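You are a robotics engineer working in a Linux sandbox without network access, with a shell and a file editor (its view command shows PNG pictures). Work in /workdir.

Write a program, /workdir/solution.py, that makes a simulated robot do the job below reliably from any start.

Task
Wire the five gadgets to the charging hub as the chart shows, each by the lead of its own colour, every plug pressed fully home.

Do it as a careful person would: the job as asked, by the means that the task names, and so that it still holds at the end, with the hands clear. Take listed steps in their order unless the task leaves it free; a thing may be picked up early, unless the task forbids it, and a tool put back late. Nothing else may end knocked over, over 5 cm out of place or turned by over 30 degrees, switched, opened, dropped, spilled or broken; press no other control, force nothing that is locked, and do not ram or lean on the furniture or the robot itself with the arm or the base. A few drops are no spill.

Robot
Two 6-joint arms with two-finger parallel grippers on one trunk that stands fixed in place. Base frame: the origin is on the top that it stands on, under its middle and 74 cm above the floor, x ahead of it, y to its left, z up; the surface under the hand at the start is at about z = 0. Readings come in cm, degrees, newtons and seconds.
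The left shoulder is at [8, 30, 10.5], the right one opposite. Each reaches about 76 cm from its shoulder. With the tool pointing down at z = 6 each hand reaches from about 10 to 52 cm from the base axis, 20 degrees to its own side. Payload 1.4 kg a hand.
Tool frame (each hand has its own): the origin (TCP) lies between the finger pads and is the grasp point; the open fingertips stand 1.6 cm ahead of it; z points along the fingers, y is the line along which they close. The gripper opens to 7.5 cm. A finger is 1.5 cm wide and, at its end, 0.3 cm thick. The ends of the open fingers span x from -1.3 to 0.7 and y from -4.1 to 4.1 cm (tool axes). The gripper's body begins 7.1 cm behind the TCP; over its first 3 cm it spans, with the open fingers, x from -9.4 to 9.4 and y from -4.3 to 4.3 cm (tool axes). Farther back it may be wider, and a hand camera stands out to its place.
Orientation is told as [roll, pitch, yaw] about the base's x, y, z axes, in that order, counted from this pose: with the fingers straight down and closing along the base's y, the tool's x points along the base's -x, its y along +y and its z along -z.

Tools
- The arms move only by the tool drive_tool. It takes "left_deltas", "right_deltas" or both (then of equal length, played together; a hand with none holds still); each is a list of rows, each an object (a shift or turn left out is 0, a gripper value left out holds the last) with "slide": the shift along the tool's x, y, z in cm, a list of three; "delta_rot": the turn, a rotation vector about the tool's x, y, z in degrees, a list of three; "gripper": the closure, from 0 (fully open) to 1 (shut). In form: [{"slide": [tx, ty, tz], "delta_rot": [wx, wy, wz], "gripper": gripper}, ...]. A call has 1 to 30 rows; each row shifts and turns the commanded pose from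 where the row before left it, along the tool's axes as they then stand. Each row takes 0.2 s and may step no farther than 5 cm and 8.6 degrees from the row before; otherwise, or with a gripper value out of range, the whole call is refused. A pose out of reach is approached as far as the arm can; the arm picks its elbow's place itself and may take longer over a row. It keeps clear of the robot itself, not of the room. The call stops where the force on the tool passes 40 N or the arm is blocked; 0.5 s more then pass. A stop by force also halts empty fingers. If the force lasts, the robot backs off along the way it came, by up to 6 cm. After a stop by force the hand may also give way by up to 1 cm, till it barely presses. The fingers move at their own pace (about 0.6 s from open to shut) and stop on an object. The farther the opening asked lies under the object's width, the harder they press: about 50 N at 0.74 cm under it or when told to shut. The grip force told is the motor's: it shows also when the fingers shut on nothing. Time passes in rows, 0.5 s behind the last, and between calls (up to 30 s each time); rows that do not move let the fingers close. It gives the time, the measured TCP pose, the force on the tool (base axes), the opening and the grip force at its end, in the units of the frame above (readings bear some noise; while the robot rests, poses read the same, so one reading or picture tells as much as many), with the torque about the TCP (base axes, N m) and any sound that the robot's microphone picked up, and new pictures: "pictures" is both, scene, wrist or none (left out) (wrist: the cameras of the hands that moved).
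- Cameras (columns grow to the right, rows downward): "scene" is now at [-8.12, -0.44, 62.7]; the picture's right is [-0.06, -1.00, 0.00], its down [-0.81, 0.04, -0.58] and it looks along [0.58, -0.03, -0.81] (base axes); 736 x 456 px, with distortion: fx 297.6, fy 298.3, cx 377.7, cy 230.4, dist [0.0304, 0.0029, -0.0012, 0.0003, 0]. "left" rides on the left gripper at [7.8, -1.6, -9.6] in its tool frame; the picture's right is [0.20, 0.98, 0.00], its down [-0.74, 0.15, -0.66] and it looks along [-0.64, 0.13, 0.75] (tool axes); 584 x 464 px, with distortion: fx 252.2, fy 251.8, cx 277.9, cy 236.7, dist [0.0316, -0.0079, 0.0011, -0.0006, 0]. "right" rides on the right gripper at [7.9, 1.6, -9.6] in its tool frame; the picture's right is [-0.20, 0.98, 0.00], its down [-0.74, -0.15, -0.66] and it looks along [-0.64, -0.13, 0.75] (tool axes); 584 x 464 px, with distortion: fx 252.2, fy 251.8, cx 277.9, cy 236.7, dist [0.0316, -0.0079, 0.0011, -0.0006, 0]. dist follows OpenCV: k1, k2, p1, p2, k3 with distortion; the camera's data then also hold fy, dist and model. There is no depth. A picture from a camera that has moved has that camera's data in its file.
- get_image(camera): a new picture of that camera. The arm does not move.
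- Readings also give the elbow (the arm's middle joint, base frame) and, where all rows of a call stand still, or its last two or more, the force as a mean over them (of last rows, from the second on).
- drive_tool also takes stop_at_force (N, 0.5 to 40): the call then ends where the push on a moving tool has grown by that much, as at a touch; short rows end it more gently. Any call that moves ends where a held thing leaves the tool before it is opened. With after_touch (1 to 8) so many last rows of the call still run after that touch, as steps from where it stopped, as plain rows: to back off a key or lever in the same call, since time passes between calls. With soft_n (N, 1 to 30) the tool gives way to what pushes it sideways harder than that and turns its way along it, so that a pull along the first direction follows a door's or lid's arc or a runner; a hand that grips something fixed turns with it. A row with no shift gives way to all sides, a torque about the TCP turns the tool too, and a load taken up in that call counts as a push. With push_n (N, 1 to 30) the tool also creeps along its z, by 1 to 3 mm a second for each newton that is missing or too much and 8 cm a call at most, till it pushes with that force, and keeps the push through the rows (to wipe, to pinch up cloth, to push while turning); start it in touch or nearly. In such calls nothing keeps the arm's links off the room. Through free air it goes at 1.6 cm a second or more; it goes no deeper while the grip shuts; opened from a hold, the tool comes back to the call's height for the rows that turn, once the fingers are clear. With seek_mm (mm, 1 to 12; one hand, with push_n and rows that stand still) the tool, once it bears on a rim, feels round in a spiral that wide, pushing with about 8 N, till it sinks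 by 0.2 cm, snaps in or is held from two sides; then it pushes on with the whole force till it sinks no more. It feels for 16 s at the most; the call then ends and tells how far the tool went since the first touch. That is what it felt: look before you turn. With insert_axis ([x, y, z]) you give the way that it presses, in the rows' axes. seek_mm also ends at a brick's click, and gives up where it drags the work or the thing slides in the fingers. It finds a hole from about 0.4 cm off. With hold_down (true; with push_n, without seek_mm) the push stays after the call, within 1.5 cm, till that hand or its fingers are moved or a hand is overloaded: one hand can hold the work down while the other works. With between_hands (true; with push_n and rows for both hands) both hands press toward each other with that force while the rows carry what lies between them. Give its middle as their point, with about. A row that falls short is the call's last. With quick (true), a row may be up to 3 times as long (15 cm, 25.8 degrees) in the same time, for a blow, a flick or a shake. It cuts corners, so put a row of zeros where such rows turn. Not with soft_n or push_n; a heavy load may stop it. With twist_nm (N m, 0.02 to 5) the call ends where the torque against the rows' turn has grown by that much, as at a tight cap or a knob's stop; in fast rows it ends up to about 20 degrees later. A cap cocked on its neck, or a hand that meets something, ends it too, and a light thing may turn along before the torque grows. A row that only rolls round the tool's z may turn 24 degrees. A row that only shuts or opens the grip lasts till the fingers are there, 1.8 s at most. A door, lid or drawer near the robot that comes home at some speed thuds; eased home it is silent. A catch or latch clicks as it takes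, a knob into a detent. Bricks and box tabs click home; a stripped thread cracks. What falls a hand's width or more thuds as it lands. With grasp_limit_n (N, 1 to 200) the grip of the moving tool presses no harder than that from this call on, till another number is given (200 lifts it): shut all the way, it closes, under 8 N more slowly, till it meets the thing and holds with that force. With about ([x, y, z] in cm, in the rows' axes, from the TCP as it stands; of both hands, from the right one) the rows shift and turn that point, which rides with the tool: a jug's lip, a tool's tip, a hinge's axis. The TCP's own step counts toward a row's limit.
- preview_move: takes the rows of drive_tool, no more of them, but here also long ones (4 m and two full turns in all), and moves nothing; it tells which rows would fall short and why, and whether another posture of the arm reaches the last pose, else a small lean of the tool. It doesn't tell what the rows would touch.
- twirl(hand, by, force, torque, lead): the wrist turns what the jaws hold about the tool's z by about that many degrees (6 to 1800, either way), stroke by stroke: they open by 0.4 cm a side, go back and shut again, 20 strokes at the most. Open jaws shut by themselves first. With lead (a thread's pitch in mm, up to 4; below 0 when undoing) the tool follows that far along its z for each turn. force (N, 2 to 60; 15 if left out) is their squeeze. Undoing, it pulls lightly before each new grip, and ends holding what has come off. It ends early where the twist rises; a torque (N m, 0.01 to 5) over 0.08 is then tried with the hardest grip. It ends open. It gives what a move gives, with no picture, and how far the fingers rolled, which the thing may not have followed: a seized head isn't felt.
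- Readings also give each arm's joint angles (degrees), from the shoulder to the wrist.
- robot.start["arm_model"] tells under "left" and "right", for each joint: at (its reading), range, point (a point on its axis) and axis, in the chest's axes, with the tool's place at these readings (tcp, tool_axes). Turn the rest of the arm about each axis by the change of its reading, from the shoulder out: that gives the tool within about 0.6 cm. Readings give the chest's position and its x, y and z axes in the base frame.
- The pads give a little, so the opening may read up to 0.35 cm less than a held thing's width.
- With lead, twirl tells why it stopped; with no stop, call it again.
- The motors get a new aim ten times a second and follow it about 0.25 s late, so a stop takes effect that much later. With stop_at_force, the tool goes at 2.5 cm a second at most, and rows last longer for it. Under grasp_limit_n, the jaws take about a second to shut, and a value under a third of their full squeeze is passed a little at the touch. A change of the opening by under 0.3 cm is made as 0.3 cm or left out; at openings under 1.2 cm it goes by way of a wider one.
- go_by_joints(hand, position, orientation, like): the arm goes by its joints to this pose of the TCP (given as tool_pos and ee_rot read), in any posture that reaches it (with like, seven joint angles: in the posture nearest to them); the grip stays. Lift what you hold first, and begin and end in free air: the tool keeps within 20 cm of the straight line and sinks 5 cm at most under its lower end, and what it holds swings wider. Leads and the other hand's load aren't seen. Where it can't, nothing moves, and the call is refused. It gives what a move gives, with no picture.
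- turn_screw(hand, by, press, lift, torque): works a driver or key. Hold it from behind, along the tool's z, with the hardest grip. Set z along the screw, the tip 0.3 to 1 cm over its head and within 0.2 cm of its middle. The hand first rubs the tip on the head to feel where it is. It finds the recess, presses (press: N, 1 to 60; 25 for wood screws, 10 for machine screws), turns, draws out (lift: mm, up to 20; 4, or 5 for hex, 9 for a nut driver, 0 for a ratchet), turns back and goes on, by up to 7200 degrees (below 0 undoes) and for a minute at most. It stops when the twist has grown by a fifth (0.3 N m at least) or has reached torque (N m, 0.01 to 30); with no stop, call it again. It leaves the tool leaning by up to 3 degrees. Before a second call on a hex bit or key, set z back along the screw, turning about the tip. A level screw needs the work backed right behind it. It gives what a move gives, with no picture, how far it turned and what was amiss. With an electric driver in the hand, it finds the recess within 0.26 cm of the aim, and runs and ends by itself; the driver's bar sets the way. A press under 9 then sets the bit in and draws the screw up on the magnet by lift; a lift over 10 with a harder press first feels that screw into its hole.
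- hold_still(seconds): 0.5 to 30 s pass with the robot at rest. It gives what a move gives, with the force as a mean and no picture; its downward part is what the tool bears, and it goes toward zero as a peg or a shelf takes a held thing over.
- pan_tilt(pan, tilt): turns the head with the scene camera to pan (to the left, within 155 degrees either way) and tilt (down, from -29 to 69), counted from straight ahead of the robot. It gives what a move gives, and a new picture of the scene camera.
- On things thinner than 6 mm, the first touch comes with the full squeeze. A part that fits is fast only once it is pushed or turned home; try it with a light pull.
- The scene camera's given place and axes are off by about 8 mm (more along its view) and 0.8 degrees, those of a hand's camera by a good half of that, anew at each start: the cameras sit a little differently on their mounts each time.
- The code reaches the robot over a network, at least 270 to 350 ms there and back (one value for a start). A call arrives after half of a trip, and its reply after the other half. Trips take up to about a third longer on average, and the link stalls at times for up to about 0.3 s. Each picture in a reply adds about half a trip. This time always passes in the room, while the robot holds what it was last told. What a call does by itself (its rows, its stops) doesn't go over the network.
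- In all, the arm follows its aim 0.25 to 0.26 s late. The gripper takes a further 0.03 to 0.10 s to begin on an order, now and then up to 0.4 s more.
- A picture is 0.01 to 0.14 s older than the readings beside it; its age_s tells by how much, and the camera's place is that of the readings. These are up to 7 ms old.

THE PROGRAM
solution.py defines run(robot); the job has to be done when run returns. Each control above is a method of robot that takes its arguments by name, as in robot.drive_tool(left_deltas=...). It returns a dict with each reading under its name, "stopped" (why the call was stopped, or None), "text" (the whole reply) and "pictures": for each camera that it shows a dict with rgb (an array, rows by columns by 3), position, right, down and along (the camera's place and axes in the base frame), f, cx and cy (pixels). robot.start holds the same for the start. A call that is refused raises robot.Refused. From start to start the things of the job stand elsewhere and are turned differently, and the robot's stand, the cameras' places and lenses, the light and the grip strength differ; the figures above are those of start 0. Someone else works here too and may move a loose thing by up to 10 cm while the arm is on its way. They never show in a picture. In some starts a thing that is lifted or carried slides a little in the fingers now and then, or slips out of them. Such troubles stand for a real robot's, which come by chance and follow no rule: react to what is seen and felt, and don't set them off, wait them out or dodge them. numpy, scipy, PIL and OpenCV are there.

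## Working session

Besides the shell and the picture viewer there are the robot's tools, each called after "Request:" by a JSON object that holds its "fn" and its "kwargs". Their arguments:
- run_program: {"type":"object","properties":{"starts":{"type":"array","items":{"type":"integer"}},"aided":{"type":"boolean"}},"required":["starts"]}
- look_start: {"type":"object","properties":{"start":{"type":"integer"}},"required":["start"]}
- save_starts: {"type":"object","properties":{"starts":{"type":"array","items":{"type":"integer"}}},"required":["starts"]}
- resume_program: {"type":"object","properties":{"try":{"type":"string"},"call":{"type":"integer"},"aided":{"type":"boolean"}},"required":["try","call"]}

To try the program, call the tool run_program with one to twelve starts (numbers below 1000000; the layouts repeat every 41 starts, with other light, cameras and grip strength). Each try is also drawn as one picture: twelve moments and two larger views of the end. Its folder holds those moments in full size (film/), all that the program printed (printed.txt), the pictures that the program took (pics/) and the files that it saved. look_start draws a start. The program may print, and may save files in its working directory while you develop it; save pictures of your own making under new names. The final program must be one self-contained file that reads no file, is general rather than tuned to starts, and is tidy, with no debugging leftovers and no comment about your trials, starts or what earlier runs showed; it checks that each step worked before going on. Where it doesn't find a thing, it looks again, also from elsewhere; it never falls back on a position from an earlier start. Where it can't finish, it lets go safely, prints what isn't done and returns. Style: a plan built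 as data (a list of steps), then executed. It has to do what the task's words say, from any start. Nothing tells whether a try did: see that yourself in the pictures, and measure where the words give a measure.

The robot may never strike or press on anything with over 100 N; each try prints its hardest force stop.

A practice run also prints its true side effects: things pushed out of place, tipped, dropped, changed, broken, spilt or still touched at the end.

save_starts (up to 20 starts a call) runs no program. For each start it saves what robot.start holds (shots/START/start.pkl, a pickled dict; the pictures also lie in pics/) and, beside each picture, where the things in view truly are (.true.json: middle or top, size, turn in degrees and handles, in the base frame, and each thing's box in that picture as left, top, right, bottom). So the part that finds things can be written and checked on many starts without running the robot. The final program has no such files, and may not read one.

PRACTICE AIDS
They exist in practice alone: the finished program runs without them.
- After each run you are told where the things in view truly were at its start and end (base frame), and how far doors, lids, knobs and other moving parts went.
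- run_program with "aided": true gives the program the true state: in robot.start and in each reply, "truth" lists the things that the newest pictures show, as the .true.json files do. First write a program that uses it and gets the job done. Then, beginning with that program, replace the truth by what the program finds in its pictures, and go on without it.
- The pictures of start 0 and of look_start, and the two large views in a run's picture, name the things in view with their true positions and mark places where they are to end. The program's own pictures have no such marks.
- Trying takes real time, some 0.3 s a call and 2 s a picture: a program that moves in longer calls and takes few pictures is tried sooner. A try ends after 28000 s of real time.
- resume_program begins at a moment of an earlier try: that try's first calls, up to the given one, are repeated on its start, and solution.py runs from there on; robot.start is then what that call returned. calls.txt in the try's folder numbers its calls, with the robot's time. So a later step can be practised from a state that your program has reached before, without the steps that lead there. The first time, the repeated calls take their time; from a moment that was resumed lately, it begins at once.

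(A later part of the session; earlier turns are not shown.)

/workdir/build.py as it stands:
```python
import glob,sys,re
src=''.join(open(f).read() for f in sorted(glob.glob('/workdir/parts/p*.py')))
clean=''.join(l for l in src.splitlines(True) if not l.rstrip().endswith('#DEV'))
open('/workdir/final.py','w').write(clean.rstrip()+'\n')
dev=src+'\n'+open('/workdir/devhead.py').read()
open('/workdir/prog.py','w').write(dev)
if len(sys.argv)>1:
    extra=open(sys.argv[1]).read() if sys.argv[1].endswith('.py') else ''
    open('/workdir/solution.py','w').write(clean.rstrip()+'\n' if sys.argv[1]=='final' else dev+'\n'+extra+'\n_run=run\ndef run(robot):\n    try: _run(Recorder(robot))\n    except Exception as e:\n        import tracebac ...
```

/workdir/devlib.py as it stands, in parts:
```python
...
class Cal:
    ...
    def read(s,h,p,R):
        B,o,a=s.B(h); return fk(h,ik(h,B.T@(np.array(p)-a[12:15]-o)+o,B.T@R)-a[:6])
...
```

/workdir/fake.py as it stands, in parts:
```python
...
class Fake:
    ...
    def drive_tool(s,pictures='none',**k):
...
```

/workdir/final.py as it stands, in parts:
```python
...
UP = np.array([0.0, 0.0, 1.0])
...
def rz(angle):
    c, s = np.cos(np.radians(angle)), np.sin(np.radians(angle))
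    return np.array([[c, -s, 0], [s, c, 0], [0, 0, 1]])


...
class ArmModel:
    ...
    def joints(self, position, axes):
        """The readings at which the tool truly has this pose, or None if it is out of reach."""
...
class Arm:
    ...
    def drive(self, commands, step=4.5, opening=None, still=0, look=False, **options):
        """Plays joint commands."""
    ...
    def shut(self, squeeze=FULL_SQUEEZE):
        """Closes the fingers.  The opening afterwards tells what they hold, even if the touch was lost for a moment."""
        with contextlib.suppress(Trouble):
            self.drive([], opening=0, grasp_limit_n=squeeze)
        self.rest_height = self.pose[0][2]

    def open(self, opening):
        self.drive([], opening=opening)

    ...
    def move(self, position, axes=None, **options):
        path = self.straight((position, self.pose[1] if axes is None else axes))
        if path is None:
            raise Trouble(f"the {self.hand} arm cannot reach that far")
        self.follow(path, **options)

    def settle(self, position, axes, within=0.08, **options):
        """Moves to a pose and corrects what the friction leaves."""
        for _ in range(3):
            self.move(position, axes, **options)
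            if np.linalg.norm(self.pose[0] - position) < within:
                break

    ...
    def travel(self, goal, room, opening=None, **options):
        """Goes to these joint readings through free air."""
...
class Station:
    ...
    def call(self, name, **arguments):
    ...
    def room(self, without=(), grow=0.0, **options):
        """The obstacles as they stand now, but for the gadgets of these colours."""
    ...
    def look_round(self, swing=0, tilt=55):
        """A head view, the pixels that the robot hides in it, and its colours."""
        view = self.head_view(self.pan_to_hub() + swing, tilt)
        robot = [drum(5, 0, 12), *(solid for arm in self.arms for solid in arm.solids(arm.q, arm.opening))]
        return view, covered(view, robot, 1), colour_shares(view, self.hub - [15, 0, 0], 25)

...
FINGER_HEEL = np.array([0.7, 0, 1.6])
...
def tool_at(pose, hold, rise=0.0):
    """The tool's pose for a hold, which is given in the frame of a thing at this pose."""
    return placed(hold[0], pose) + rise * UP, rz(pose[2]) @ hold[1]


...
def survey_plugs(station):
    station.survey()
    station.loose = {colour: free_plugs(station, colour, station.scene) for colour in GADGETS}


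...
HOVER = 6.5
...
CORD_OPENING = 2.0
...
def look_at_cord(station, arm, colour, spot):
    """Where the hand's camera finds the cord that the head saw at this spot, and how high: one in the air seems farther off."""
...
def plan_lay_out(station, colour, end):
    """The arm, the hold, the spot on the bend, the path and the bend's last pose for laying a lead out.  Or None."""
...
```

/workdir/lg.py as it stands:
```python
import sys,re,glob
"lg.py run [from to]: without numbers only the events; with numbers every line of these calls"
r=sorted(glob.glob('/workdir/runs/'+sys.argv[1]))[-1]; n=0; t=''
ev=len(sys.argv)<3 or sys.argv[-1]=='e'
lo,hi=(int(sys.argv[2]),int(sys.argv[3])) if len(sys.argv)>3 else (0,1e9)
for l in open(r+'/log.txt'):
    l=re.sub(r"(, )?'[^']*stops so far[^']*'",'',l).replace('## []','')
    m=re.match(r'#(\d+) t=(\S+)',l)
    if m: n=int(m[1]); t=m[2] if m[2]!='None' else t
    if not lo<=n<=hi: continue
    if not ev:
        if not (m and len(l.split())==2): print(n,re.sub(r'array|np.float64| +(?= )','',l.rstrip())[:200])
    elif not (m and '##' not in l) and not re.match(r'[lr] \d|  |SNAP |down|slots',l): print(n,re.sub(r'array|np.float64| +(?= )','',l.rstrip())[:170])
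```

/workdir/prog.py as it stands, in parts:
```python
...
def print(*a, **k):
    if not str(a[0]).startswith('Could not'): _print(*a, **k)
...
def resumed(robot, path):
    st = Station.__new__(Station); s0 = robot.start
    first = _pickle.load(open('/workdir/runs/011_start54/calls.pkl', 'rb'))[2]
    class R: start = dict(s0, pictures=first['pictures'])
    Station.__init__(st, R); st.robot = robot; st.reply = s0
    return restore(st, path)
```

```bash
cd /workdir && cat > x.py <<'EOT'
def run(robot):
    station = resumed(robot, '/workdir/runs/032_start224/state125.pkl')
    arm = station.arms[1] if station.arms[1].hand == 'right' else station.arms[0]
    arm.told = arm.q; arm.parked = False
    arm.drive([], look=True)
    p, a = arm.pose
    arm.move(p + 8 * UP, a, look=True)
    arm.drive([], opening=7.5, look=True)
    arm.drive([], still=5, look=True)
    arm.drive([], opening=2, look=True)
    station.look_round(-30, 55)
EOT
python3 build.py x.py && python3 -c "import prog"
```

```text
(no output)
```

Request:
{"fn": "resume_program", "kwargs": {"try": "runs/032_start224", "call": 136}}

```text
start 224: the program ran to its end; ended at 358 s after 6 calls; force stops 0; side effects: hub lead green is still touched; picture: runs/034_start224/film.png
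truly, at the start (base frame, cm): red lead middle [16.0, 14.0, 0.2]; red wide plug middle [15.0, 27.5, 0.5], turned -5.0 degrees; red small plug middle [19.3, 27.2, 0.6], turned -5.0 degrees; blue lead middle [29.7, 17.9, 0.2]; blue wide plug middle [30.4, 28.0, 0.5], turned -17.0 degrees; blue small plug middle [34.6, 26.6, 0.5], turned -17.0 degrees; white lead middle [29.2, -12.4, 0.2]; white wide plug middle [23.9, -3.8, 0.5], turned 19.0 degrees; white small plug middle [28.1, -2.5, 0.5], turned 19.0 degrees; yellow lead middle [23.2, -41.4, 0.3]; yellow wide plug middle [22.5, -27.4, 0.5], turned -6.0 degrees; yellow small plug middle [26.9, -27.8, 0.6], turned -6.0 degrees; green lead middle [35.7, -19.6, 0.2]; green wide plug middle [34.9, -6.2, 0.5], turned 21.0 degrees; green small plug middle [39.0, -4.7, 0.5], turned 21.0 degrees; pocket radio middle [45.6, 21.2, 4.3], turned -74.0 degrees
truly, at the end (base frame, cm): red lead middle [16.0, 14.0, 0.2]; red wide plug middle [15.0, 27.5, 0.5], turned -5.0 degrees; red small plug middle [19.3, 27.2, 0.6], turned -5.0 degrees; blue lead middle [29.7, 17.9, 0.2]; blue wide plug middle [30.4, 28.0, 0.5], turned -17.0 degrees; blue small plug middle [34.6, 26.6, 0.5], turned -17.0 degrees; white lead middle [29.2, -12.4, 0.2]; white wide plug middle [23.9, -3.8, 0.5], turned 19.0 degrees; white small plug middle [28.1, -2.5, 0.5], turned 19.0 degrees; yellow lead middle [23.2, -41.4, 0.3]; yellow wide plug middle [22.5, -27.4, 0.5], turned -6.0 degrees; yellow small plug middle [26.9, -27.8, 0.6], turned -6.0 degrees; green lead middle [35.5, -26.8, 6.1]; green wide plug middle [34.1, -16.2, 0.7], turned 18.0 degrees; green small plug middle [37.8, -13.8, 0.5], turned 30.0 degrees; emergency lantern middle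 [47.4, -28.2, 7.5], turned -90.0 degrees
```

```bash
cd /workdir && ls runs/034_start224/pics; python3 -c "
import cv2,glob,numpy as np
f=sorted(glob.glob('runs/034_start224/pics/*right.png'))
im=[cv2.resize(cv2.imread(x)[130:400,120:460],None,fx=1.6,fy=1.6) for x in f][-5:]
im+= [im[0]*0]
cv2.imwrite('v/a.png',np.vstack([np.hstack(im[:3]),np.hstack(im[3:])]))"
```

```text
175_right.json
175_right.png
176_right.json
176_right.png
178_right.json
178_right.png
179_right.json
179_right.png
180_right.json
180_right.png
181_scene.json
181_scene.png
```

View /workdir/v/a.png

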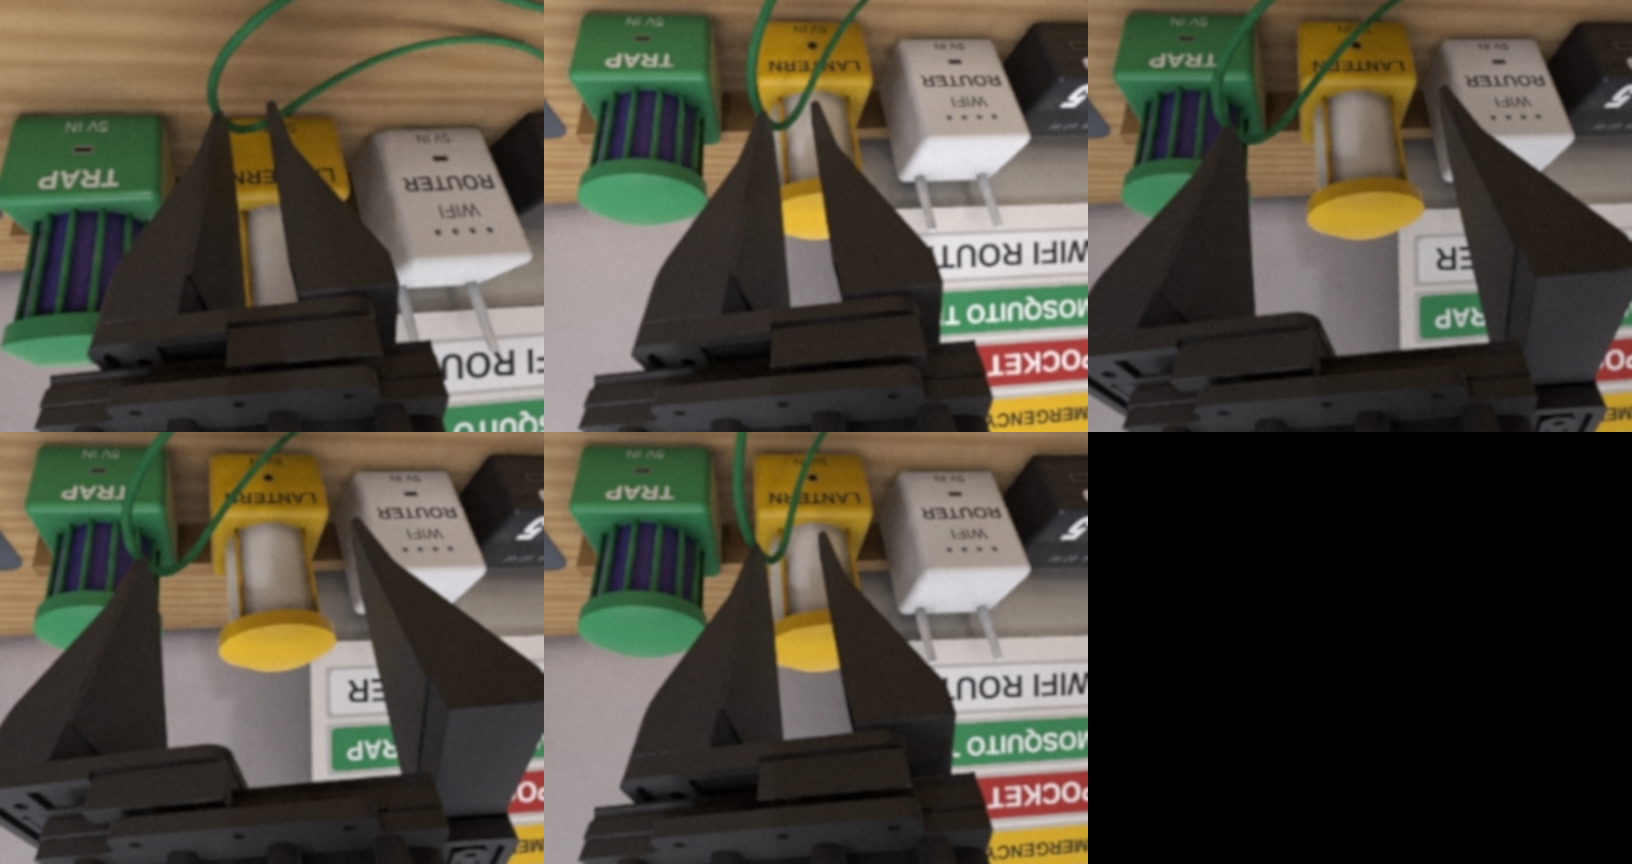

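```bash
cd /workdir && cat > x.py <<'EOT'
def run(robot):
    station = resumed(robot, '/workdir/runs/032_start224/state125.pkl')
    arm = station.arms[1] if station.arms[1].hand == 'right' else station.arms[0]
    arm.told = arm.q; arm.parked = False
    p, a = arm.pose
    low = p - 6.8 * UP
    arm.move(low, a, step=2)
    arm.move(low + 3 * a[:, 1], a, step=1); arm.move(low - 3 * a[:, 1], a, step=1); arm.move(low, a, step=1)
    arm.move(p, a, step=2, look=True)
    arm.move(low + UP, a, step=2)
    arm.move(low + UP, rz(40) @ a, step=4); arm.move(low + UP, rz(-40) @ a, step=4); arm.move(low + UP, a, step=4)
    arm.move(p, a, step=2, look=True)
    arm.move(low + UP, a, step=2)
    with contextlib.suppress(Trouble): arm.open(0.25)
    with contextlib.suppress(Trouble): arm.open(2)
    arm.move(p, a, step=2, look=True)
    arm.move(low + UP, a, step=2)
    arm.shut(12); print(arm.opening)
    arm.open(2)
    arm.move(p, a, step=2, look=True)
    robot.drive_tool(right_deltas=[{'slide': [0, 4 * s, 0]} for s in (1, -1, 1, -1)], quick=True)
    arm.drive([], look=True)
    robot.drive_tool(right_deltas=[{'slide': [0, 0, -6 * s]} for s in (1, -1, 1, -1)], quick=True)
    arm.drive([], look=True)
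EOT
python3 build.py x.py && python3 -c "import prog"
```

```text
(no output)
```

Request:
{"fn": "resume_program", "kwargs": {"try": "runs/032_start224", "call": 136}}

```text
start 224: the program ran to its end; ended at 385 s after 22 calls; force stops 0; side effects: hub lead green is still touched; picture: runs/035_start224/film.png
truly, at the start (base frame, cm): red lead middle [16.0, 14.0, 0.2]; red wide plug middle [15.0, 27.5, 0.5], turned -5.0 degrees; red small plug middle [19.3, 27.2, 0.6], turned -5.0 degrees; blue lead middle [29.7, 17.9, 0.2]; blue wide plug middle [30.4, 28.0, 0.5], turned -17.0 degrees; blue small plug middle [34.6, 26.6, 0.5], turned -17.0 degrees; white lead middle [29.2, -12.4, 0.2]; white wide plug middle [23.9, -3.8, 0.5], turned 19.0 degrees; white small plug middle [28.1, -2.5, 0.5], turned 19.0 degrees; yellow lead middle [23.2, -41.4, 0.3]; yellow wide plug middle [22.5, -27.4, 0.5], turned -6.0 degrees; yellow small plug middle [26.9, -27.8, 0.6], turned -6.0 degrees; green lead middle [35.7, -19.6, 0.2]; green wide plug middle [34.9, -6.2, 0.5], turned 21.0 degrees; green small plug middle [39.0, -4.7, 0.5], turned 21.0 degrees; pocket radio middle [45.6, 21.2, 4.3], turned -74.0 degrees
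truly, at the end (base frame, cm): red lead middle [16.0, 14.0, 0.2]; red wide plug middle [15.0, 27.5, 0.5], turned -5.0 degrees; red small plug middle [19.3, 27.2, 0.6], turned -5.0 degrees; blue lead middle [29.7, 17.9, 0.2]; blue wide plug middle [30.4, 28.0, 0.5], turned -17.0 degrees; blue small plug middle [34.6, 26.6, 0.5], turned -17.0 degrees; white lead middle [29.2, -12.4, 0.2]; white wide plug middle [23.9, -3.8, 0.5], turned 19.0 degrees; white small plug middle [28.1, -2.5, 0.5], turned 19.0 degrees; yellow lead middle [23.2, -41.4, 0.3]; yellow wide plug middle [22.5, -27.4, 0.5], turned -6.0 degrees; yellow small plug middle [26.9, -27.8, 0.6], turned -6.0 degrees; green lead middle [34.5, -23.4, 2.3]; green wide plug middle [33.0, -10.6, 0.5], turned 16.0 degrees; green small plug middle [38.2, -8.8, 0.5], turned 14.0 degrees; emergency lantern middle [47.4, -28.2, 7.5], turned -90.0 degrees
0.0
```

```bash
cd /workdir && cat > six.py <<'EOT'
import cv2,glob,numpy as np,sys
f=sorted(glob.glob(sorted(glob.glob('runs/*'))[-1]+'/pics/*right.png'))
im=[cv2.resize(cv2.imread(x)[130:400,120:460],None,fx=1.2,fy=1.2) for x in f][-6:]
im+= [im[0]*0]*(6-len(im))
cv2.imwrite('v/a.png',np.vstack([np.hstack(im[:3]),np.hstack(im[3:])]))
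EOT
python3 six.py
```

```text
(no output)
```

View /workdir/v/a.png

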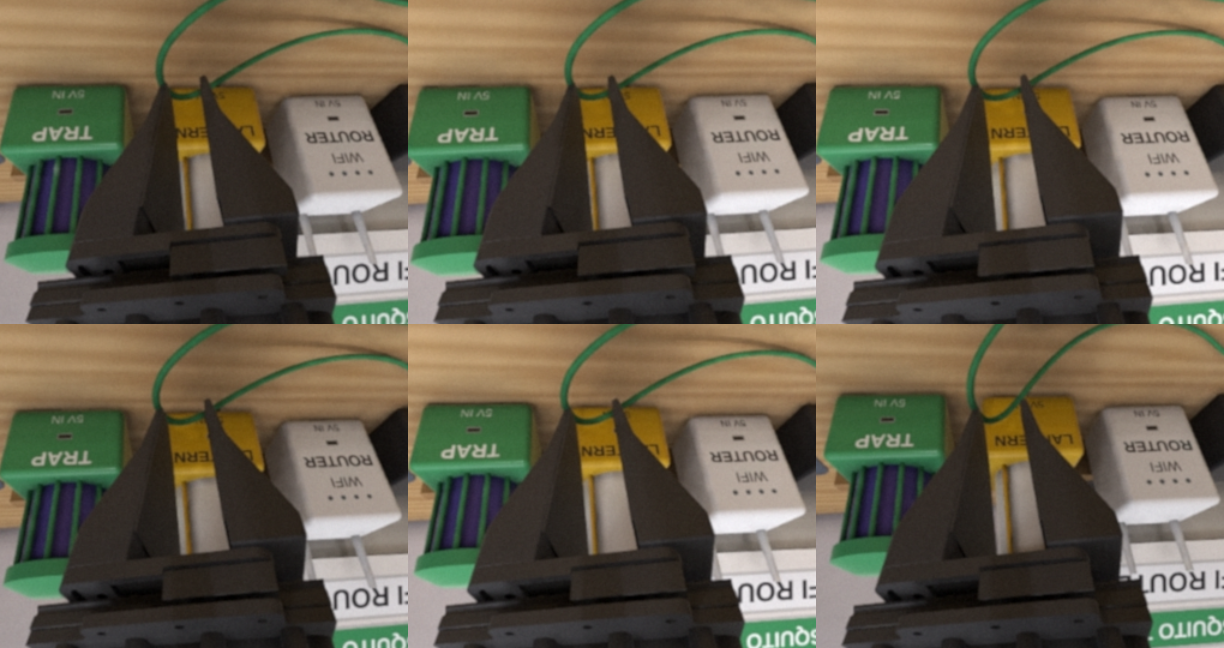

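```bash
cd /workdir && cat > x.py <<'EOT'
def run(robot):
    station = resumed(robot, '/workdir/runs/032_start224/state125.pkl')
    survey_plugs(station)
    arm, hold, spot, path, bend = plan_lay_out(station, 'green', 'gadget')
    arm.travel(arm.model.joints(*tool_at(spot, hold, HOVER)), station.room(), opening=CORD_OPENING, look=True)
    seen, height = look_at_cord(station, arm, 'green', spot)
    arm.settle(*tool_at(seen, hold, 1.6), within=0.12, step=2.0)
    arm.move(*tool_at(seen, hold, -0.35), push=(0 * UP, FINGER_HEEL), step=0.7)
    def go(rows, **k):
        r = robot.drive_tool(**{arm.hand + '_deltas': [({} if o is None else {'gripper': 1 - o / 7.5}) for o in rows]}, pictures='none', **k)
        t, go.t = r['t'] - go.t, r['t']
        return f"{r[arm.hand + '_width']}/{r[arm.hand + '_gripper_force']}{'STOP' if r['stopped'] else ''}({t:.1f})"
    go.t = 0
    for o, lim in ((0.18, 200), (0.18, 12), (0.13, 200), (0.13, 12)):
        for k in range(7):
            out = [go([o], grasp_limit_n=lim)] + [go([None] * 3) for _ in range(3)]
            print(o, lim, *out, go([2.0], grasp_limit_n=200))
    arm.told = arm.q
    arm.move(*tool_at(seen, hold, 6), look=True)
EOT
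python3 build.py x.py && python3 -c "import prog"; python3 lg.py 032_start208 125 140 | grep -E "LAY|TUG|cord|down|width" | cut -c1-160
```

```text
130 LAY blue gadget [ 37.61 8.55 199.03] left 0 {'gadget': ([36.4 , 31.78, -4.45]), 'hub': ([36.48, 36.24, -1.13])} 5.546046544870812
132 cord [ 0.03 -0.09 0. ] 0.1 0.0 1.0 0.97
136 down [ 0.1 -0.08 0.79] [1.7 0.7 7.3]
137 width 0.0 0.4
138 cord held 0.0 32.3
138  raise the fingers have not closed on the blue cord alone
138 TROUBLE the fingers have not closed on the blue cord alone
```

Request:
{"fn": "resume_program", "kwargs": {"try": "runs/032_start224", "call": 125}}

```text
start 224: the program ran to its end; ended at 539 s after 146 calls; force stops 0; side effects: none; picture: runs/036_start224/film.png
truly, at the start (base frame, cm): red lead middle [16.0, 14.0, 0.2]; red wide plug middle [15.0, 27.5, 0.5], turned -5.0 degrees; red small plug middle [19.3, 27.2, 0.6], turned -5.0 degrees; blue lead middle [29.7, 17.9, 0.2]; blue wide plug middle [30.4, 28.0, 0.5], turned -17.0 degrees; blue small plug middle [34.6, 26.6, 0.5], turned -17.0 degrees; white lead middle [29.2, -12.4, 0.2]; white wide plug middle [23.9, -3.8, 0.5], turned 19.0 degrees; white small plug middle [28.1, -2.5, 0.5], turned 19.0 degrees; yellow lead middle [23.2, -41.4, 0.3]; yellow wide plug middle [22.5, -27.4, 0.5], turned -6.0 degrees; yellow small plug middle [26.9, -27.8, 0.6], turned -6.0 degrees; green lead middle [35.7, -19.6, 0.2]; green wide plug middle [34.9, -6.2, 0.5], turned 21.0 degrees; green small plug middle [39.0, -4.7, 0.5], turned 21.0 degrees; pocket radio middle [45.6, 21.2, 4.3], turned -74.0 degrees
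truly, at the end (base frame, cm): red lead middle [16.0, 14.0, 0.2]; red wide plug middle [15.0, 27.5, 0.5], turned -5.0 degrees; red small plug middle [19.3, 27.2, 0.6], turned -5.0 degrees; blue lead middle [29.7, 17.9, 0.2]; blue wide plug middle [30.4, 28.0, 0.5], turned -17.0 degrees; blue small plug middle [34.6, 26.6, 0.5], turned -17.0 degrees; white lead middle [29.2, -12.4, 0.2]; white wide plug middle [23.9, -3.8, 0.5], turned 19.0 degrees; white small plug middle [28.1, -2.5, 0.5], turned 19.0 degrees; yellow lead middle [23.2, -41.4, 0.3]; yellow wide plug middle [22.5, -27.4, 0.5], turned -6.0 degrees; yellow small plug middle [26.9, -27.8, 0.6], turned -6.0 degrees; green lead middle [34.6, -20.5, 0.2]; green wide plug middle [33.5, -8.2, 0.5], turned 12.0 degrees; green small plug middle [37.9, -4.6, 0.5], turned 20.0 degrees; emergency lantern middle [47.4, -28.2, 7.5], turned -90.0 degrees
0.18 200 0.3/8.5(330.9) 0.3/8.0(1.4) 0.3/8.2(1.4) 0.3/7.7(1.5) 2.0/0.1(1.2)
0.18 200 0.3/8.4STOP(1.8) 0.3/7.5(1.5) 0.3/7.9(1.5) 0.3/7.1(1.4) 2.0/0.0(1.2)
0.18 200 0.3/8.2STOP(1.4) 0.3/8.9(1.7) 0.3/8.9(1.4) 0.3/8.8(1.5) 2.0/0.1(1.2)
0.18 200 0.3/9.3(1.8) 0.3/9.1(1.4) 0.3/9.7(1.4) 0.3/9.2(1.4) 2.0/0.1(1.3)
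0.18 200 0.3/8.3(1.2) 0.3/7.2(1.5) 0.3/7.5(1.4) 0.3/7.3(1.5) 2.0/0.1(1.2)
0.18 200 0.22/4.8STOP(1.9) 0.24/6.2(1.5) 0.24/5.8(1.4) 0.24/6.2(1.5) 2.02/0.0(1.2)
0.18 200 0.3/5.0STOP(2.0) 0.19/0.1(2.3) 0.19/0.1(1.4) 0.19/0.2(1.5) 2.0/0.1(1.2)
0.18 12 0.19/0.1(2.4) 0.19/0.0(1.4) 0.19/0.0(1.4) 0.19/0.1(1.5) 2.0/0.2(1.2)
0.18 12 0.19/0.1(2.6) 0.19/0.0(1.5) 0.19/0.1(1.4) 0.19/0.1(1.5) 2.0/0.1(1.2)
0.18 12 0.19/0.0(2.4) 0.19/0.0(1.4) 0.19/0.0(1.5) 0.19/0.0(1.4) 2.0/0.0(1.3)
0.18 12 0.19/0.0(2.3) 0.19/0.1(1.4) 0.19/0.0(1.5) 0.19/0.1(1.4) 2.0/0.1(1.3)
0.18 12 0.19/0.0(2.4) 0.19/0.1(1.4) 0.19/0.0(1.5) 0.19/0.1(1.4) 2.0/0.1(1.3)
0.18 12 0.19/0.0(2.4) 0.19/0.0(1.4) 0.19/0.0(1.4) 0.19/0.2(1.5) 2.0/0.0(1.2)
0.18 12 0.19/0.1(2.4) 0.19/0.0(1.4) 0.19/0.1(1.4) 0.19/0.0(1.5) 2.0/0.1(1.3)
0.13 200 0.0/44.8(1.2) 0.0/44.9(1.5) 0.0/45.1(1.4) 0.0/45.2(1.5) 2.0/0.0(1.2)
0.13 200 0.0/45.6(1.3) 0.0/45.2(1.4) 0.0/44.8(1.5) 0.0/45.7(1.4) 2.0/0.1(1.3)
0.13 200 0.0/45.1(1.2) 0.0/45.8(1.4) 0.0/45.4(1.5) 0.0/45.3(1.4) 2.0/0.1(1.2)
0.13 200 0.0/45.1(1.3) 0.0/45.1(1.5) 0.0/45.2(1.4) 0.0/45.7(1.4) 2.0/0.1(1.3)
0.13 200 0.0/45.2(1.4) 0.0/45.3(1.5) 0.0/45.4(1.4) 0.0/45.3(1.4) 2.0/0.2(1.3)
0.13 200 0.0/45.2(1.2) 0.0/45.5(1.5) 0.0/44.9(1.5) 0.0/45.0(1.4) 2.0/0.1(1.3)
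0.13 200 0.0/45.9(1.2) 0.0/45.6(1.5) 0.0/44.8(1.4) 0.0/45.6(1.5) 2.0/0.1(1.2)
0.13 12 0.11/26.6(1.9) 0.11/26.8(1.4) 0.11/26.3(1.4) 0.11/26.8(1.5) 2.0/0.1(1.2)
0.13 12 0.11/27.0(1.8) 0.11/26.0(1.5) 0.11/26.7(1.4) 0.11/25.9(1.5) 2.0/0.1(1.2)
0.13 12 0.11/27.3(1.8) 0.11/27.1(1.5) 0.11/27.7(1.4) 0.11/27.2(1.4) 2.0/0.1(1.3)
0.13 12 0.0/35.9(1.8) 0.0/35.7(1.5) 0.0/36.0(1.4) 0.0/35.8(1.5) 2.0/0.0(1.2)
0.13 12 0.0/34.1(2.1) 0.0/34.0(1.4) 0.0/34.0(1.5) 0.0/34.4(1.4) 2.0/0.0(1.2)
0.13 12 0.08/26.9(1.9) 0.08/26.3(1.4) 0.08/26.0(1.5) 0.08/26.6(1.4) 1.97/0.0(1.2)
0.13 12 0.0/42.4(2.1) 0.0/42.4(1.4) 0.0/42.5(1.5) 0.0/42.0(1.5) 2.0/0.0(1.2)
```

```bash
cd /workdir && cat > t_chat.py <<'EOT'
import glob,re,sys,collections
for pat in ('030','032'):
  c=collections.Counter()
  for r in sorted(glob.glob(f'runs/{pat}_*')):
    L=open(r+'/log.txt').read().split('\n')
    for i,l in enumerate(L):
        if l.startswith('cord held') and 0.1<float(l.split()[2])<0.5:
            c['held']+=1
            seq=[]
            for m in L[i+1:i+16]:
                if re.match(r'[lr] \d',m):
                    w=float(m.split()[-1]); seq.append(w)
                    if w>1.5: break
                elif '##' in m: seq.append(m[:90])
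            if any(isinstance(s,str) for s in seq) or min(seq[:-1] or [1])<0.22: print(r[5:],L[i-2][:5],l[10:],seq)
  print(pat,c)
EOT
python3 t_chat.py
```

```text
030_start185 #141  0.21 59.3 [0.21, 1.81]
030_start222 #153  0.27 9.1 [0.27, 0.27, '#156 t=402.1  ## ["right hand out of reach, approached as far as the arm can: row 11 (row ', 0.27, '#157 t=403.2  ## ["right hand out of reach, approached as far as the arm can: row 1 (row 1', 0.27, 1.87]
030 Counter({'held': 59})
032_start208 #154  0.18 27.4 [0.18, 0.16, 0.18, 0.18, 1.98]
032_start208 #410  0.21 25.8 [0.21, 0.21, 0.21, 0.21, 0.21, 2.0]
032_start235 #255  0.22 29.6 [0.21, 0.22, 0.22, 0.22, 2.02]
032_start237 #260  0.26 13.2 ["#261 t=691.4  ## ['heard: pop']", 0.26, 0.26, 1.96]
032_start245 #368  0.22 25.2 [0.22, "#370 t=968.5  ## ['stopped in row 22 (right hand): the held thing left the tool; the comma", 0.0, 1.6]
032_start245 #400  0.17 26.8 [0.17, 0.17, 0.17, 0.17, 1.96]
032_start262 #104  0.31 7.3 [0.0, 0.0, 0.0, 0.0, 2.01]
032_start262 #196  0.2 29.7 [0.2, 0.2, 0.2, 0.2, 2.01]
032_start262 #306  0.24 18.8 [0.0, 0.0, 0.0, 0.0, 2.01]
032_start263 #117  0.18 16.3 [0.18, 0.18, 0.18, 0.18, 1.94]
032_start263 #285  0.22 31.4 [0.21, 0.21, 0.21, 0.21, 2.02]
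032 Counter({'held': 65})
```

```bash
cd /workdir && grep -n "shut(\|SQUEEZE" parts/*.py && cat > x.py <<'EOT'
def run(robot):
    station = resumed(robot, '/workdir/runs/032_start224/state125.pkl')
    survey_plugs(station)
    for colour in ('green', 'blue'):
        arm, hold, spot, path, bend = plan_lay_out(station, colour, 'gadget')
        arm.travel(arm.model.joints(*tool_at(spot, hold, HOVER)), station.room(), opening=CORD_OPENING, look=True)
        def show(r):
            t, show.t = r['t'] - show.t, r['t']
            return f"{r[arm.hand + '_width']}/{r[arm.hand + '_gripper_force']}{'STOP' if r['stopped'] else ''}({t:.1f})"
        show.t = 0
        for k in range(10):
            seen, height = look_at_cord(station, arm, colour, spot)
            arm.settle(*tool_at(seen, hold, 1.6), within=0.12, step=2.0)
            arm.move(*tool_at(seen, hold, -0.35), push=(0 * UP, FINGER_HEEL), step=0.7)
            show(station.reply)
            with contextlib.suppress(Trouble):
                arm.move(*tool_at(seen, hold, -0.45), push=(0 * UP, FINGER_HEEL), opening=0.18)
            out = [show(station.reply), show(station.call('hold_still', seconds=2.5))]
            with contextlib.suppress(Trouble):
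                arm.move(*tool_at(seen, hold, 2), step=1.0)
            out.append(show(station.reply))
            print(colour, *out)
            with contextlib.suppress(Trouble):
                arm.move(*tool_at(seen, hold, 0.2), step=1.0)
            arm.open(2)
            arm.move(*tool_at(seen, hold, HOVER), step=2.0, look=True)
        survey_plugs(station)
EOT
python3 build.py x.py && python3 -c "import prog"
```

```text
parts/p5_motion.py:7:FULL_SQUEEZE = 200
parts/p5_motion.py:142:    def shut(self, squeeze=FULL_SQUEEZE):
parts/p7_gadgets.py:141:    arm.shut()
parts/p8a_leads.py:186:CORD_SQUEEZE = 12  # the full squeeze would sink a cord into the pads, where it is not felt and may cling
parts/p8a_leads.py:257:def pinch(arm, pose, hold, width, squeeze=FULL_SQUEEZE):
parts/p8a_leads.py:270:    arm.shut(squeeze)
parts/p8a_leads.py:312:    pinch(arm, seen, hold, 0.4, CORD_SQUEEZE)
parts/p8b_plugs.py:149:        self.arm.shut()
parts/p8b_plugs.py:195:        arm.shut()
```

Request:
{"fn": "resume_program", "kwargs": {"try": "runs/032_start224", "call": 125}}

```text
start 224: the program ran to its end; ended at 683 s after 196 calls; force stops 0; side effects: none; picture: runs/037_start224/film.png
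truly, at the start (base frame, cm): red lead middle [16.0, 14.0, 0.2]; red wide plug middle [15.0, 27.5, 0.5], turned -5.0 degrees; red small plug middle [19.3, 27.2, 0.6], turned -5.0 degrees; blue lead middle [29.7, 17.9, 0.2]; blue wide plug middle [30.4, 28.0, 0.5], turned -17.0 degrees; blue small plug middle [34.6, 26.6, 0.5], turned -17.0 degrees; white lead middle [29.2, -12.4, 0.2]; white wide plug middle [23.9, -3.8, 0.5], turned 19.0 degrees; white small plug middle [28.1, -2.5, 0.5], turned 19.0 degrees; yellow lead middle [23.2, -41.4, 0.3]; yellow wide plug middle [22.5, -27.4, 0.5], turned -6.0 degrees; yellow small plug middle [26.9, -27.8, 0.6], turned -6.0 degrees; green lead middle [35.7, -19.6, 0.2]; green wide plug middle [34.9, -6.2, 0.5], turned 21.0 degrees; green small plug middle [39.0, -4.7, 0.5], turned 21.0 degrees; pocket radio middle [45.6, 21.2, 4.3], turned -74.0 degrees
truly, at the end (base frame, cm): red lead middle [16.0, 14.0, 0.2]; red wide plug middle [15.0, 27.5, 0.5], turned -5.0 degrees; red small plug middle [19.3, 27.2, 0.6], turned -5.0 degrees; blue lead middle [28.7, 16.1, 0.3]; blue wide plug middle [24.2, 24.9, 0.5], turned -6.0 degrees; blue small plug middle [34.3, 26.3, 0.5], turned -14.0 degrees; white lead middle [29.2, -12.4, 0.2]; white wide plug middle [23.9, -3.8, 0.5], turned 19.0 degrees; white small plug middle [28.1, -2.5, 0.5], turned 19.0 degrees; yellow lead middle [23.2, -41.4, 0.3]; yellow wide plug middle [22.5, -27.4, 0.5], turned -6.0 degrees; yellow small plug middle [26.9, -27.8, 0.6], turned -6.0 degrees; green lead middle [34.9, -20.1, 0.2]; green wide plug middle [34.7, -7.1, 0.5], turned 11.0 degrees; green small plug middle [39.1, -4.8, 0.5], turned 18.0 degrees
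green 0.3/7.4(1.0) 0.3/6.7(3.4) 0.3/6.9(1.6)
green 0.08/56.6STOP(2.2) 0.3/9.0(3.4) 0.3/8.9(1.4)
green 0.3/5.2STOP(1.9) 0.3/7.7(3.3) 0.3/7.9(1.4)
green 0.3/7.6STOP(1.8) 0.3/7.1(3.4) 0.3/7.2(1.4)
green 0.3/4.3STOP(1.8) 0.27/9.6(3.4) 0.27/10.5(1.5)
green 0.3/9.6(1.3) 0.3/8.9(3.3) 0.3/9.6(1.7)
green 0.3/7.9STOP(2.1) 0.3/8.7(3.3) 0.3/8.0(1.4)
green 0.32/8.5(1.6) 0.32/8.9(3.3) 0.3/7.8(1.6)
green 0.08/57.8STOP(2.4) 0.3/7.1(3.3) 0.3/7.1(1.5)
green 0.3/7.2STOP(2.0) 0.3/7.0(3.4) 0.3/7.1(1.4)
blue 0.32/8.2(1.0) 0.32/8.4(3.3) 0.3/7.7(2.1)
blue 0.32/5.0STOP(2.0) 0.11/57.0(3.3) 0.11/58.1STOP(0.9)
blue 0.3/7.9(1.5) 0.3/7.6(3.4) 0.3/7.5(2.0)
blue 0.32/3.6STOP(2.4) 0.32/4.4(3.4) 0.3/9.8STOP(1.2)
blue 0.3/7.9(1.0) 0.3/8.1(3.3) 0.3/7.4(1.7)
blue 0.3/11.0STOP(1.7) 0.3/11.8(3.4) 0.3/10.8(1.7)
blue 0.3/11.5STOP(1.8) 0.3/10.9(3.4) 0.3/11.2(1.4)
blue 0.32/8.3(1.5) 0.32/8.8(3.3) 0.3/7.9(2.1)
blue 0.3/12.3(1.6) 0.3/11.6(3.3) 0.3/11.5(1.8)
blue 0.3/8.2(1.5) 0.3/8.7(3.4) 0.3/8.2(2.0)
```

```bash
cd /workdir && sed -i 's/opening=0.18/opening=0.26/' x.py && python3 build.py x.py && python3 -c "import prog"
```

```text
(no output)
```

Request:
{"fn": "resume_program", "kwargs": {"try": "runs/032_start224", "call": 125}}

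```text
start 224: the program ran to its end; ended at 684 s after 196 calls; force stops 0; side effects: none; picture: runs/038_start224/film.png
truly, at the start (base frame, cm): red lead middle [16.0, 14.0, 0.2]; red wide plug middle [15.0, 27.5, 0.5], turned -5.0 degrees; red small plug middle [19.3, 27.2, 0.6], turned -5.0 degrees; blue lead middle [29.7, 17.9, 0.2]; blue wide plug middle [30.4, 28.0, 0.5], turned -17.0 degrees; blue small plug middle [34.6, 26.6, 0.5], turned -17.0 degrees; white lead middle [29.2, -12.4, 0.2]; white wide plug middle [23.9, -3.8, 0.5], turned 19.0 degrees; white small plug middle [28.1, -2.5, 0.5], turned 19.0 degrees; yellow lead middle [23.2, -41.4, 0.3]; yellow wide plug middle [22.5, -27.4, 0.5], turned -6.0 degrees; yellow small plug middle [26.9, -27.8, 0.6], turned -6.0 degrees; green lead middle [35.7, -19.6, 0.2]; green wide plug middle [34.9, -6.2, 0.5], turned 21.0 degrees; green small plug middle [39.0, -4.7, 0.5], turned 21.0 degrees; pocket radio middle [45.6, 21.2, 4.3], turned -74.0 degrees
truly, at the end (base frame, cm): red lead middle [16.0, 14.0, 0.2]; red wide plug middle [15.0, 27.5, 0.5], turned -5.0 degrees; red small plug middle [19.3, 27.2, 0.6], turned -5.0 degrees; blue lead middle [28.8, 15.8, 0.2]; blue wide plug middle [28.8, 25.5, 0.5], turned -22.0 degrees; blue small plug middle [34.5, 24.7, 0.5], turned -15.0 degrees; white lead middle [29.2, -12.4, 0.2]; white wide plug middle [23.9, -3.8, 0.5], turned 19.0 degrees; white small plug middle [28.1, -2.5, 0.5], turned 19.0 degrees; yellow lead middle [23.2, -41.4, 0.3]; yellow wide plug middle [22.5, -27.4, 0.5], turned -6.0 degrees; yellow small plug middle [26.9, -27.8, 0.6], turned -6.0 degrees; green lead middle [34.9, -19.9, 0.2]; green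 wide plug middle [34.7, -6.9, 0.5], turned 12.0 degrees; green small plug middle [39.0, -4.6, 0.5], turned 17.0 degrees
green 0.3/8.0(1.5) 0.3/8.6(3.4) 0.3/7.3(1.6)
green 0.32/6.4(1.0) 0.32/6.7(3.5) 0.32/5.4(1.6)
green 0.35/6.8(1.5) 0.32/5.7(3.4) 0.32/5.1(1.6)
green 0.32/5.3(1.5) 0.32/5.4(3.4) 0.32/4.9(1.6)
green 0.35/5.3(1.1) 0.35/5.2(3.3) 0.32/4.3(1.7)
green 0.35/5.3(1.3) 0.35/5.5(3.3) 0.32/4.8(1.6)
green 0.32/4.9(1.6) 0.32/5.2(3.3) 0.3/4.8(1.7)
green 0.32/5.7(1.6) 0.32/5.3(3.3) 0.3/5.5(1.6)
green 0.3/5.4(1.5) 0.3/5.6(3.4) 0.3/5.0(1.6)
green 0.32/6.1(1.5) 0.32/5.8(3.4) 0.3/5.1(1.6)
blue 0.32/6.2(1.6) 0.32/6.3(3.4) 0.32/5.4(1.6)
blue 0.32/5.9(1.6) 0.32/6.2(3.3) 0.32/6.3(1.8)
blue 0.32/5.8(1.5) 0.32/6.1(3.4) 0.32/6.0(1.8)
blue 0.32/6.4(1.5) 0.32/6.3(3.4) 0.32/5.8(2.0)
blue 0.35/7.1(1.5) 0.35/6.9(3.4) 0.32/6.3(1.8)
blue 0.32/6.5(1.6) 0.32/6.7(3.4) 0.32/5.7(2.0)
blue 0.32/6.2(1.1) 0.32/6.4(3.3) 0.32/6.5(2.1)
blue 0.32/6.9(1.5) 0.32/6.7(3.3) 0.32/7.0(2.1)
blue 0.32/6.3(1.5) 0.32/6.5(3.3) 0.32/6.1(2.0)
blue 0.32/6.4(1.1) 0.32/6.3(3.3) 0.32/5.4(2.1)
```

```bash
cd /workdir && cat > t_droop.py <<'EOT'
import glob,re,sys,collections
import numpy as np
rows=[]
for r in sorted(glob.glob('runs/02[4-9]_*')+glob.glob('runs/03[0-2]_*')+glob.glob('runs/0[4-9][0-9]_*')+glob.glob('runs/039_*')):
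    try: L=open(r+'/log.txt').read().split('\n')
    except: continue
    n=0;cur=None
    for l in L:
        m=re.match(r'#(\d+)',l)
        if m:n=int(m[1])
        v=lambda:[float(x) for x in re.findall(r'-?\d+\.?\d*',l)]
        if l.startswith('held'): cur=dict(r=r[5:],n=n,sh=v()[1],fit=v()[2],sp=[],pr=[],e=0); rows.append(cur)
        elif cur and l.startswith('spiral'): cur['sp'].append(v()[6])
        elif cur and l.startswith('press'): cur['pr'].append('True' in l)
        elif l.startswith('STEP'): cur=None
print(len(rows), np.histogram([c['sh'] for c in rows],np.arange(-0.6,1.3,0.15)))
for c in sorted(rows,key=lambda c:-c['sh']):
    if c['sh']>0.45 or len(c['pr'])>4 or not any(c['pr']) or c['sp'][-1]>0.35: print(c['r'],c['n'],c['sh'],c['fit'],c['sp'],len(c['pr']),any(c['pr']))
EOT
python3 t_droop.py
```

```text
581 (array([  1,   4,   6,  24, 101, 297, 124,  11,   4,   3,   3,   2]), array([-6.00000000e-01, -4.50000000e-01, -3.00000000e-01, -1.50000000e-01,
        1.11022302e-16,  1.50000000e-01,  3.00000000e-01,  4.50000000e-01,
        6.00000000e-01,  7.50000000e-01,  9.00000000e-01,  1.05000000e+00,
        1.20000000e+00]))
026_start177 328 1.16 0.56 [-0.01, 0.04, -0.32, 0.27, -0.04, 0.06, -0.6, 0.49, -0.06] 4 False
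032_start206 240 1.06 0.55 [0.14, 0.02, -0.04] 6 False
026_start155 606 0.99 0.54 [0.43, 0.41] 3 True
030_start192 524 0.95 0.58 [0.13] 8 True
032_start237 209 0.92 0.49 [0.49] 8 False
028_start196 401 0.89 0.45 [0.05, -0.18, -0.37, 0.71] 8 False
030_start221 288 0.89 0.66 [0.42] 2 True
032_start237 278 0.84 0.63 [0.51] 3 True
028_start181 637 0.75 0.53 [-0.1, 0.11, -0.33, 0.36, 0.24, 0.04, -0.67, 0.84, 0.81] 5 True
026_start165 181 0.63 0.46 [0.28] 2 True
028_start172 540 0.62 0.62 [0.62] 5 True
028_start196 441 0.61 0.53 [-0.02, -0.13, -0.25, 0.56] 8 False
025_start150 224 0.6 0.72 [0.88] 4 False
026_start178 668 0.59 0.68 [0.02] 4 False
028_start179 206 0.58 0.51 [0.38] 3 True
025_start147 197 0.56 0.62 [-0.03, 0.04, -0.35, 0.7] 6 True
025_start150 156 0.52 0.73 [0.34] 1 True
026_start178 320 0.52 0.78 [0.56] 6 True
025_start149 337 0.5 0.69 [0.44] 7 True
028_start182 426 0.49 0.48 [0.01, 0.0, -0.32, 0.18, -0.13, 0.01, -0.56, 0.66, 0.6] 2 True
032_start235 142 0.48 0.49 [0.44] 3 True
032_start208 450 0.47 0.58 [0.18] 2 True
025_start158 207 0.46 0.76 [0.49] 7 True
025_start161 399 0.44 0.64 [0.4] 8 True
025_start162 264 0.41 0.65 [0.3] 6 True
026_start178 196 0.4 0.71 [0.4] 2 True
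028_start179 167 0.39 0.73 [0.4] 2 True
025_start157 176 0.38 0.36 [0.3] 5 True
028_start172 749 0.38 0.44 [0.36] 3 True
025_start162 327 0.37 0.76 [0.4] 2 True
026_start173 498 0.37 0.63 [0.51] 3 True
028_start172 589 0.37 0.53 [0.47, 0.02, -0.1, -0.04, 0.08, -0.1, -0.61, 0.43, 0.06] 4 False
026_start178 590 0.36 0.72 [0.36] 1 True
032_start224 167 0.36 0.73 [-0.3, 0.15, -0.55, 0.47, -0.07, 0.06, -0.75, 0.68, 0.05] 4 False
025_start162 193 0.34 0.79 [0.52] 6 True
026_start169 198 0.32 0.77 [0.38] 3 True
028_start172 455 0.32 0.5 [0.42] 1 True
028_start182 239 0.32 0.74 [0.36] 2 True
028_start174 386 0.29 0.68 [0.4] 2 True
030_start221 528 0.28 0.76 [-0.2] 4 False
026_start177 218 0.27 0.77 [0.39, 0.4] 2 True
028_start172 478 0.27 0.53 [0.4] 1 True
030_start192 389 0.27 0.68 [0.39] 2 True
032_start228 425 0.26 0.76 [0.38] 2 True
032_start262 214 0.25 0.75 [0.42, 0.39] 1 True
026_start176 219 0.23 0.7 [] 0 False
026_start177 419 0.23 0.7 [0.38] 5 True
028_start170 473 0.23 0.35 [0.14, 0.05, -0.08, 0.52, 0.2, 0.25, -0.61, -0.01, -0.29] 4 False
030_start221 439 0.16 0.5 [0.13] 7 True
025_start163 371 0.13 0.75 [0.3] 5 True
030_start197 705 0.1 0.77 [0.37] 3 True
030_start221 561 0.09 0.73 [0.19, 0.03, -0.31, 0.12, -0.01, 0.01, -0.57, 0.69] 6 True
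032_start206 197 0.08 0.75 [0.39] 1 True
026_start173 371 0.07 0.71 [0.08, 0.14, -0.09] 6 True
028_start187 463 0.07 0.78 [0.38] 2 True
030_start222 170 0.05 0.74 [-0.05, -0.05, -0.27, 0.22, 0.06, 0.02, -0.56, 0.62, 0.01] 4 False
032_start237 173 -0.08 0.75 [0.14, 0.17, -0.04] 6 True
```

```bash
cd /workdir && for a in "032_start206 225 241" "032_start237 195 210" "032_start237 265 279" "030_start192 510 525" "030_start221 275 289"; do python3 lg.py $a | grep -E "STEP|TAKE|close look|down|width|held" | cut -c1-150; echo; done; cat hv.py
```

```text
229 STEP plug the white lead into the wifi router
233 TAKE white gadget [32.36 50.59 77.73] left
235 close look [32.36 50.59 77.73] [([0.11, 0.13, -3.08], 1.0, 1.59), ([-4.04, 1.38, -7.57], 1.0, 2.11)]
237 down [ 0. -0.15 -0.02] [-1.7 -2.9 7.5]
238 width 1.29 1.4
240 held [-0.05 1.06] 0.55 0.42

195 STEP plug the green lead into port 4
199 TAKE green hub [25.63 -9.43 75.03] right
201 close look [25.63 -9.43 75.03] [([0.13, 0.78, -7.75], 0.89, 1.67), ([-2.63, -6.79, -164.89], -0.65, 0.77)]
206 down [-0.04 -0.07 -0.28] [-3.5 -4.5 11.4]
207 width 1.7 1.8
209 held [-0.08 0.92] 0.49 0.25

268 TAKE green hub [29.25 2.11 24.86] left
270 close look [29.25 2.11 24.86] [([0.12, 0.27, 0.19], 1.0, 1.77)]
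275 down [-0.06 -0.09 -0.28] [-1.7 -0.1 3.8]
276 width 1.7 1.8
278 held [0.11 0.84] 0.63 0.66

515 TAKE white gadget [37.55 46.38 74.64] left
517 close look [37.55 46.38 74.64] [([-0.52, 1.32, 17.89], 1.0, 1.66)]
521 down [-0.02 0.13 0. ] [-0.1 -2.4 5.8]
522 width 1.3 1.4
524 held [-0.01 0.95] 0.58 0.57

278 TAKE blue gadget [ 34.72 -5. 100.7 ] right
280 close look [ 34.72 -5. 100.7 ] [([-0.07, 0.85, -14.65], 1.0, 1.5)]
285 down [-0.06 -0.03 -0.33] [-0.7 -2.9 5.8]
286 width 1.32 1.4
288 held [-0.07 0.89] 0.66 0.25

"hv.py out-cols scale run:call ... : crops of pictures; call may be 'sN' = Nth head picture at/after call N"
from dbg import *
import sys
ims=[];C={}
for a in sys.argv[3:]:
    r,n=a.split(':'); r=r if '_' in r else f'0*_start{r}'; R=C.get(r) or C.setdefault(r,Replay(r))
    if n[0]=='s': n=next((i for i,c in R.pics() if c=='scene' and i>=int(n[1:])),[i for i,c in R.pics() if c=='scene'][-1]); im=cv2.resize(R.img(n)[100:380,130:630],None,fx=1.6,fy=1.6,interpolation=cv2.INTER_CUBIC)
    else: n=next(i for i,c in R.pics() if i>=int(n)); im=R.img(n).copy()
    cv2.putText(im,f"{a.split(':')[0]}:{n}",(5,20),0,.7,(0,0,255),2); ims.append(im)
mont(ims,'v/a.png',int(sys.argv[1]),float(sys.argv[2]))
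```

```bash
cd /workdir && python3 hv.py 4 0.65 032_start206:235 032_start206:240 032_start237:201 032_start237:209 032_start237:270 032_start237:278 030_start192:517 030_start192:524 030_start221:280 030_start221:288
```

```text
(no output)
```

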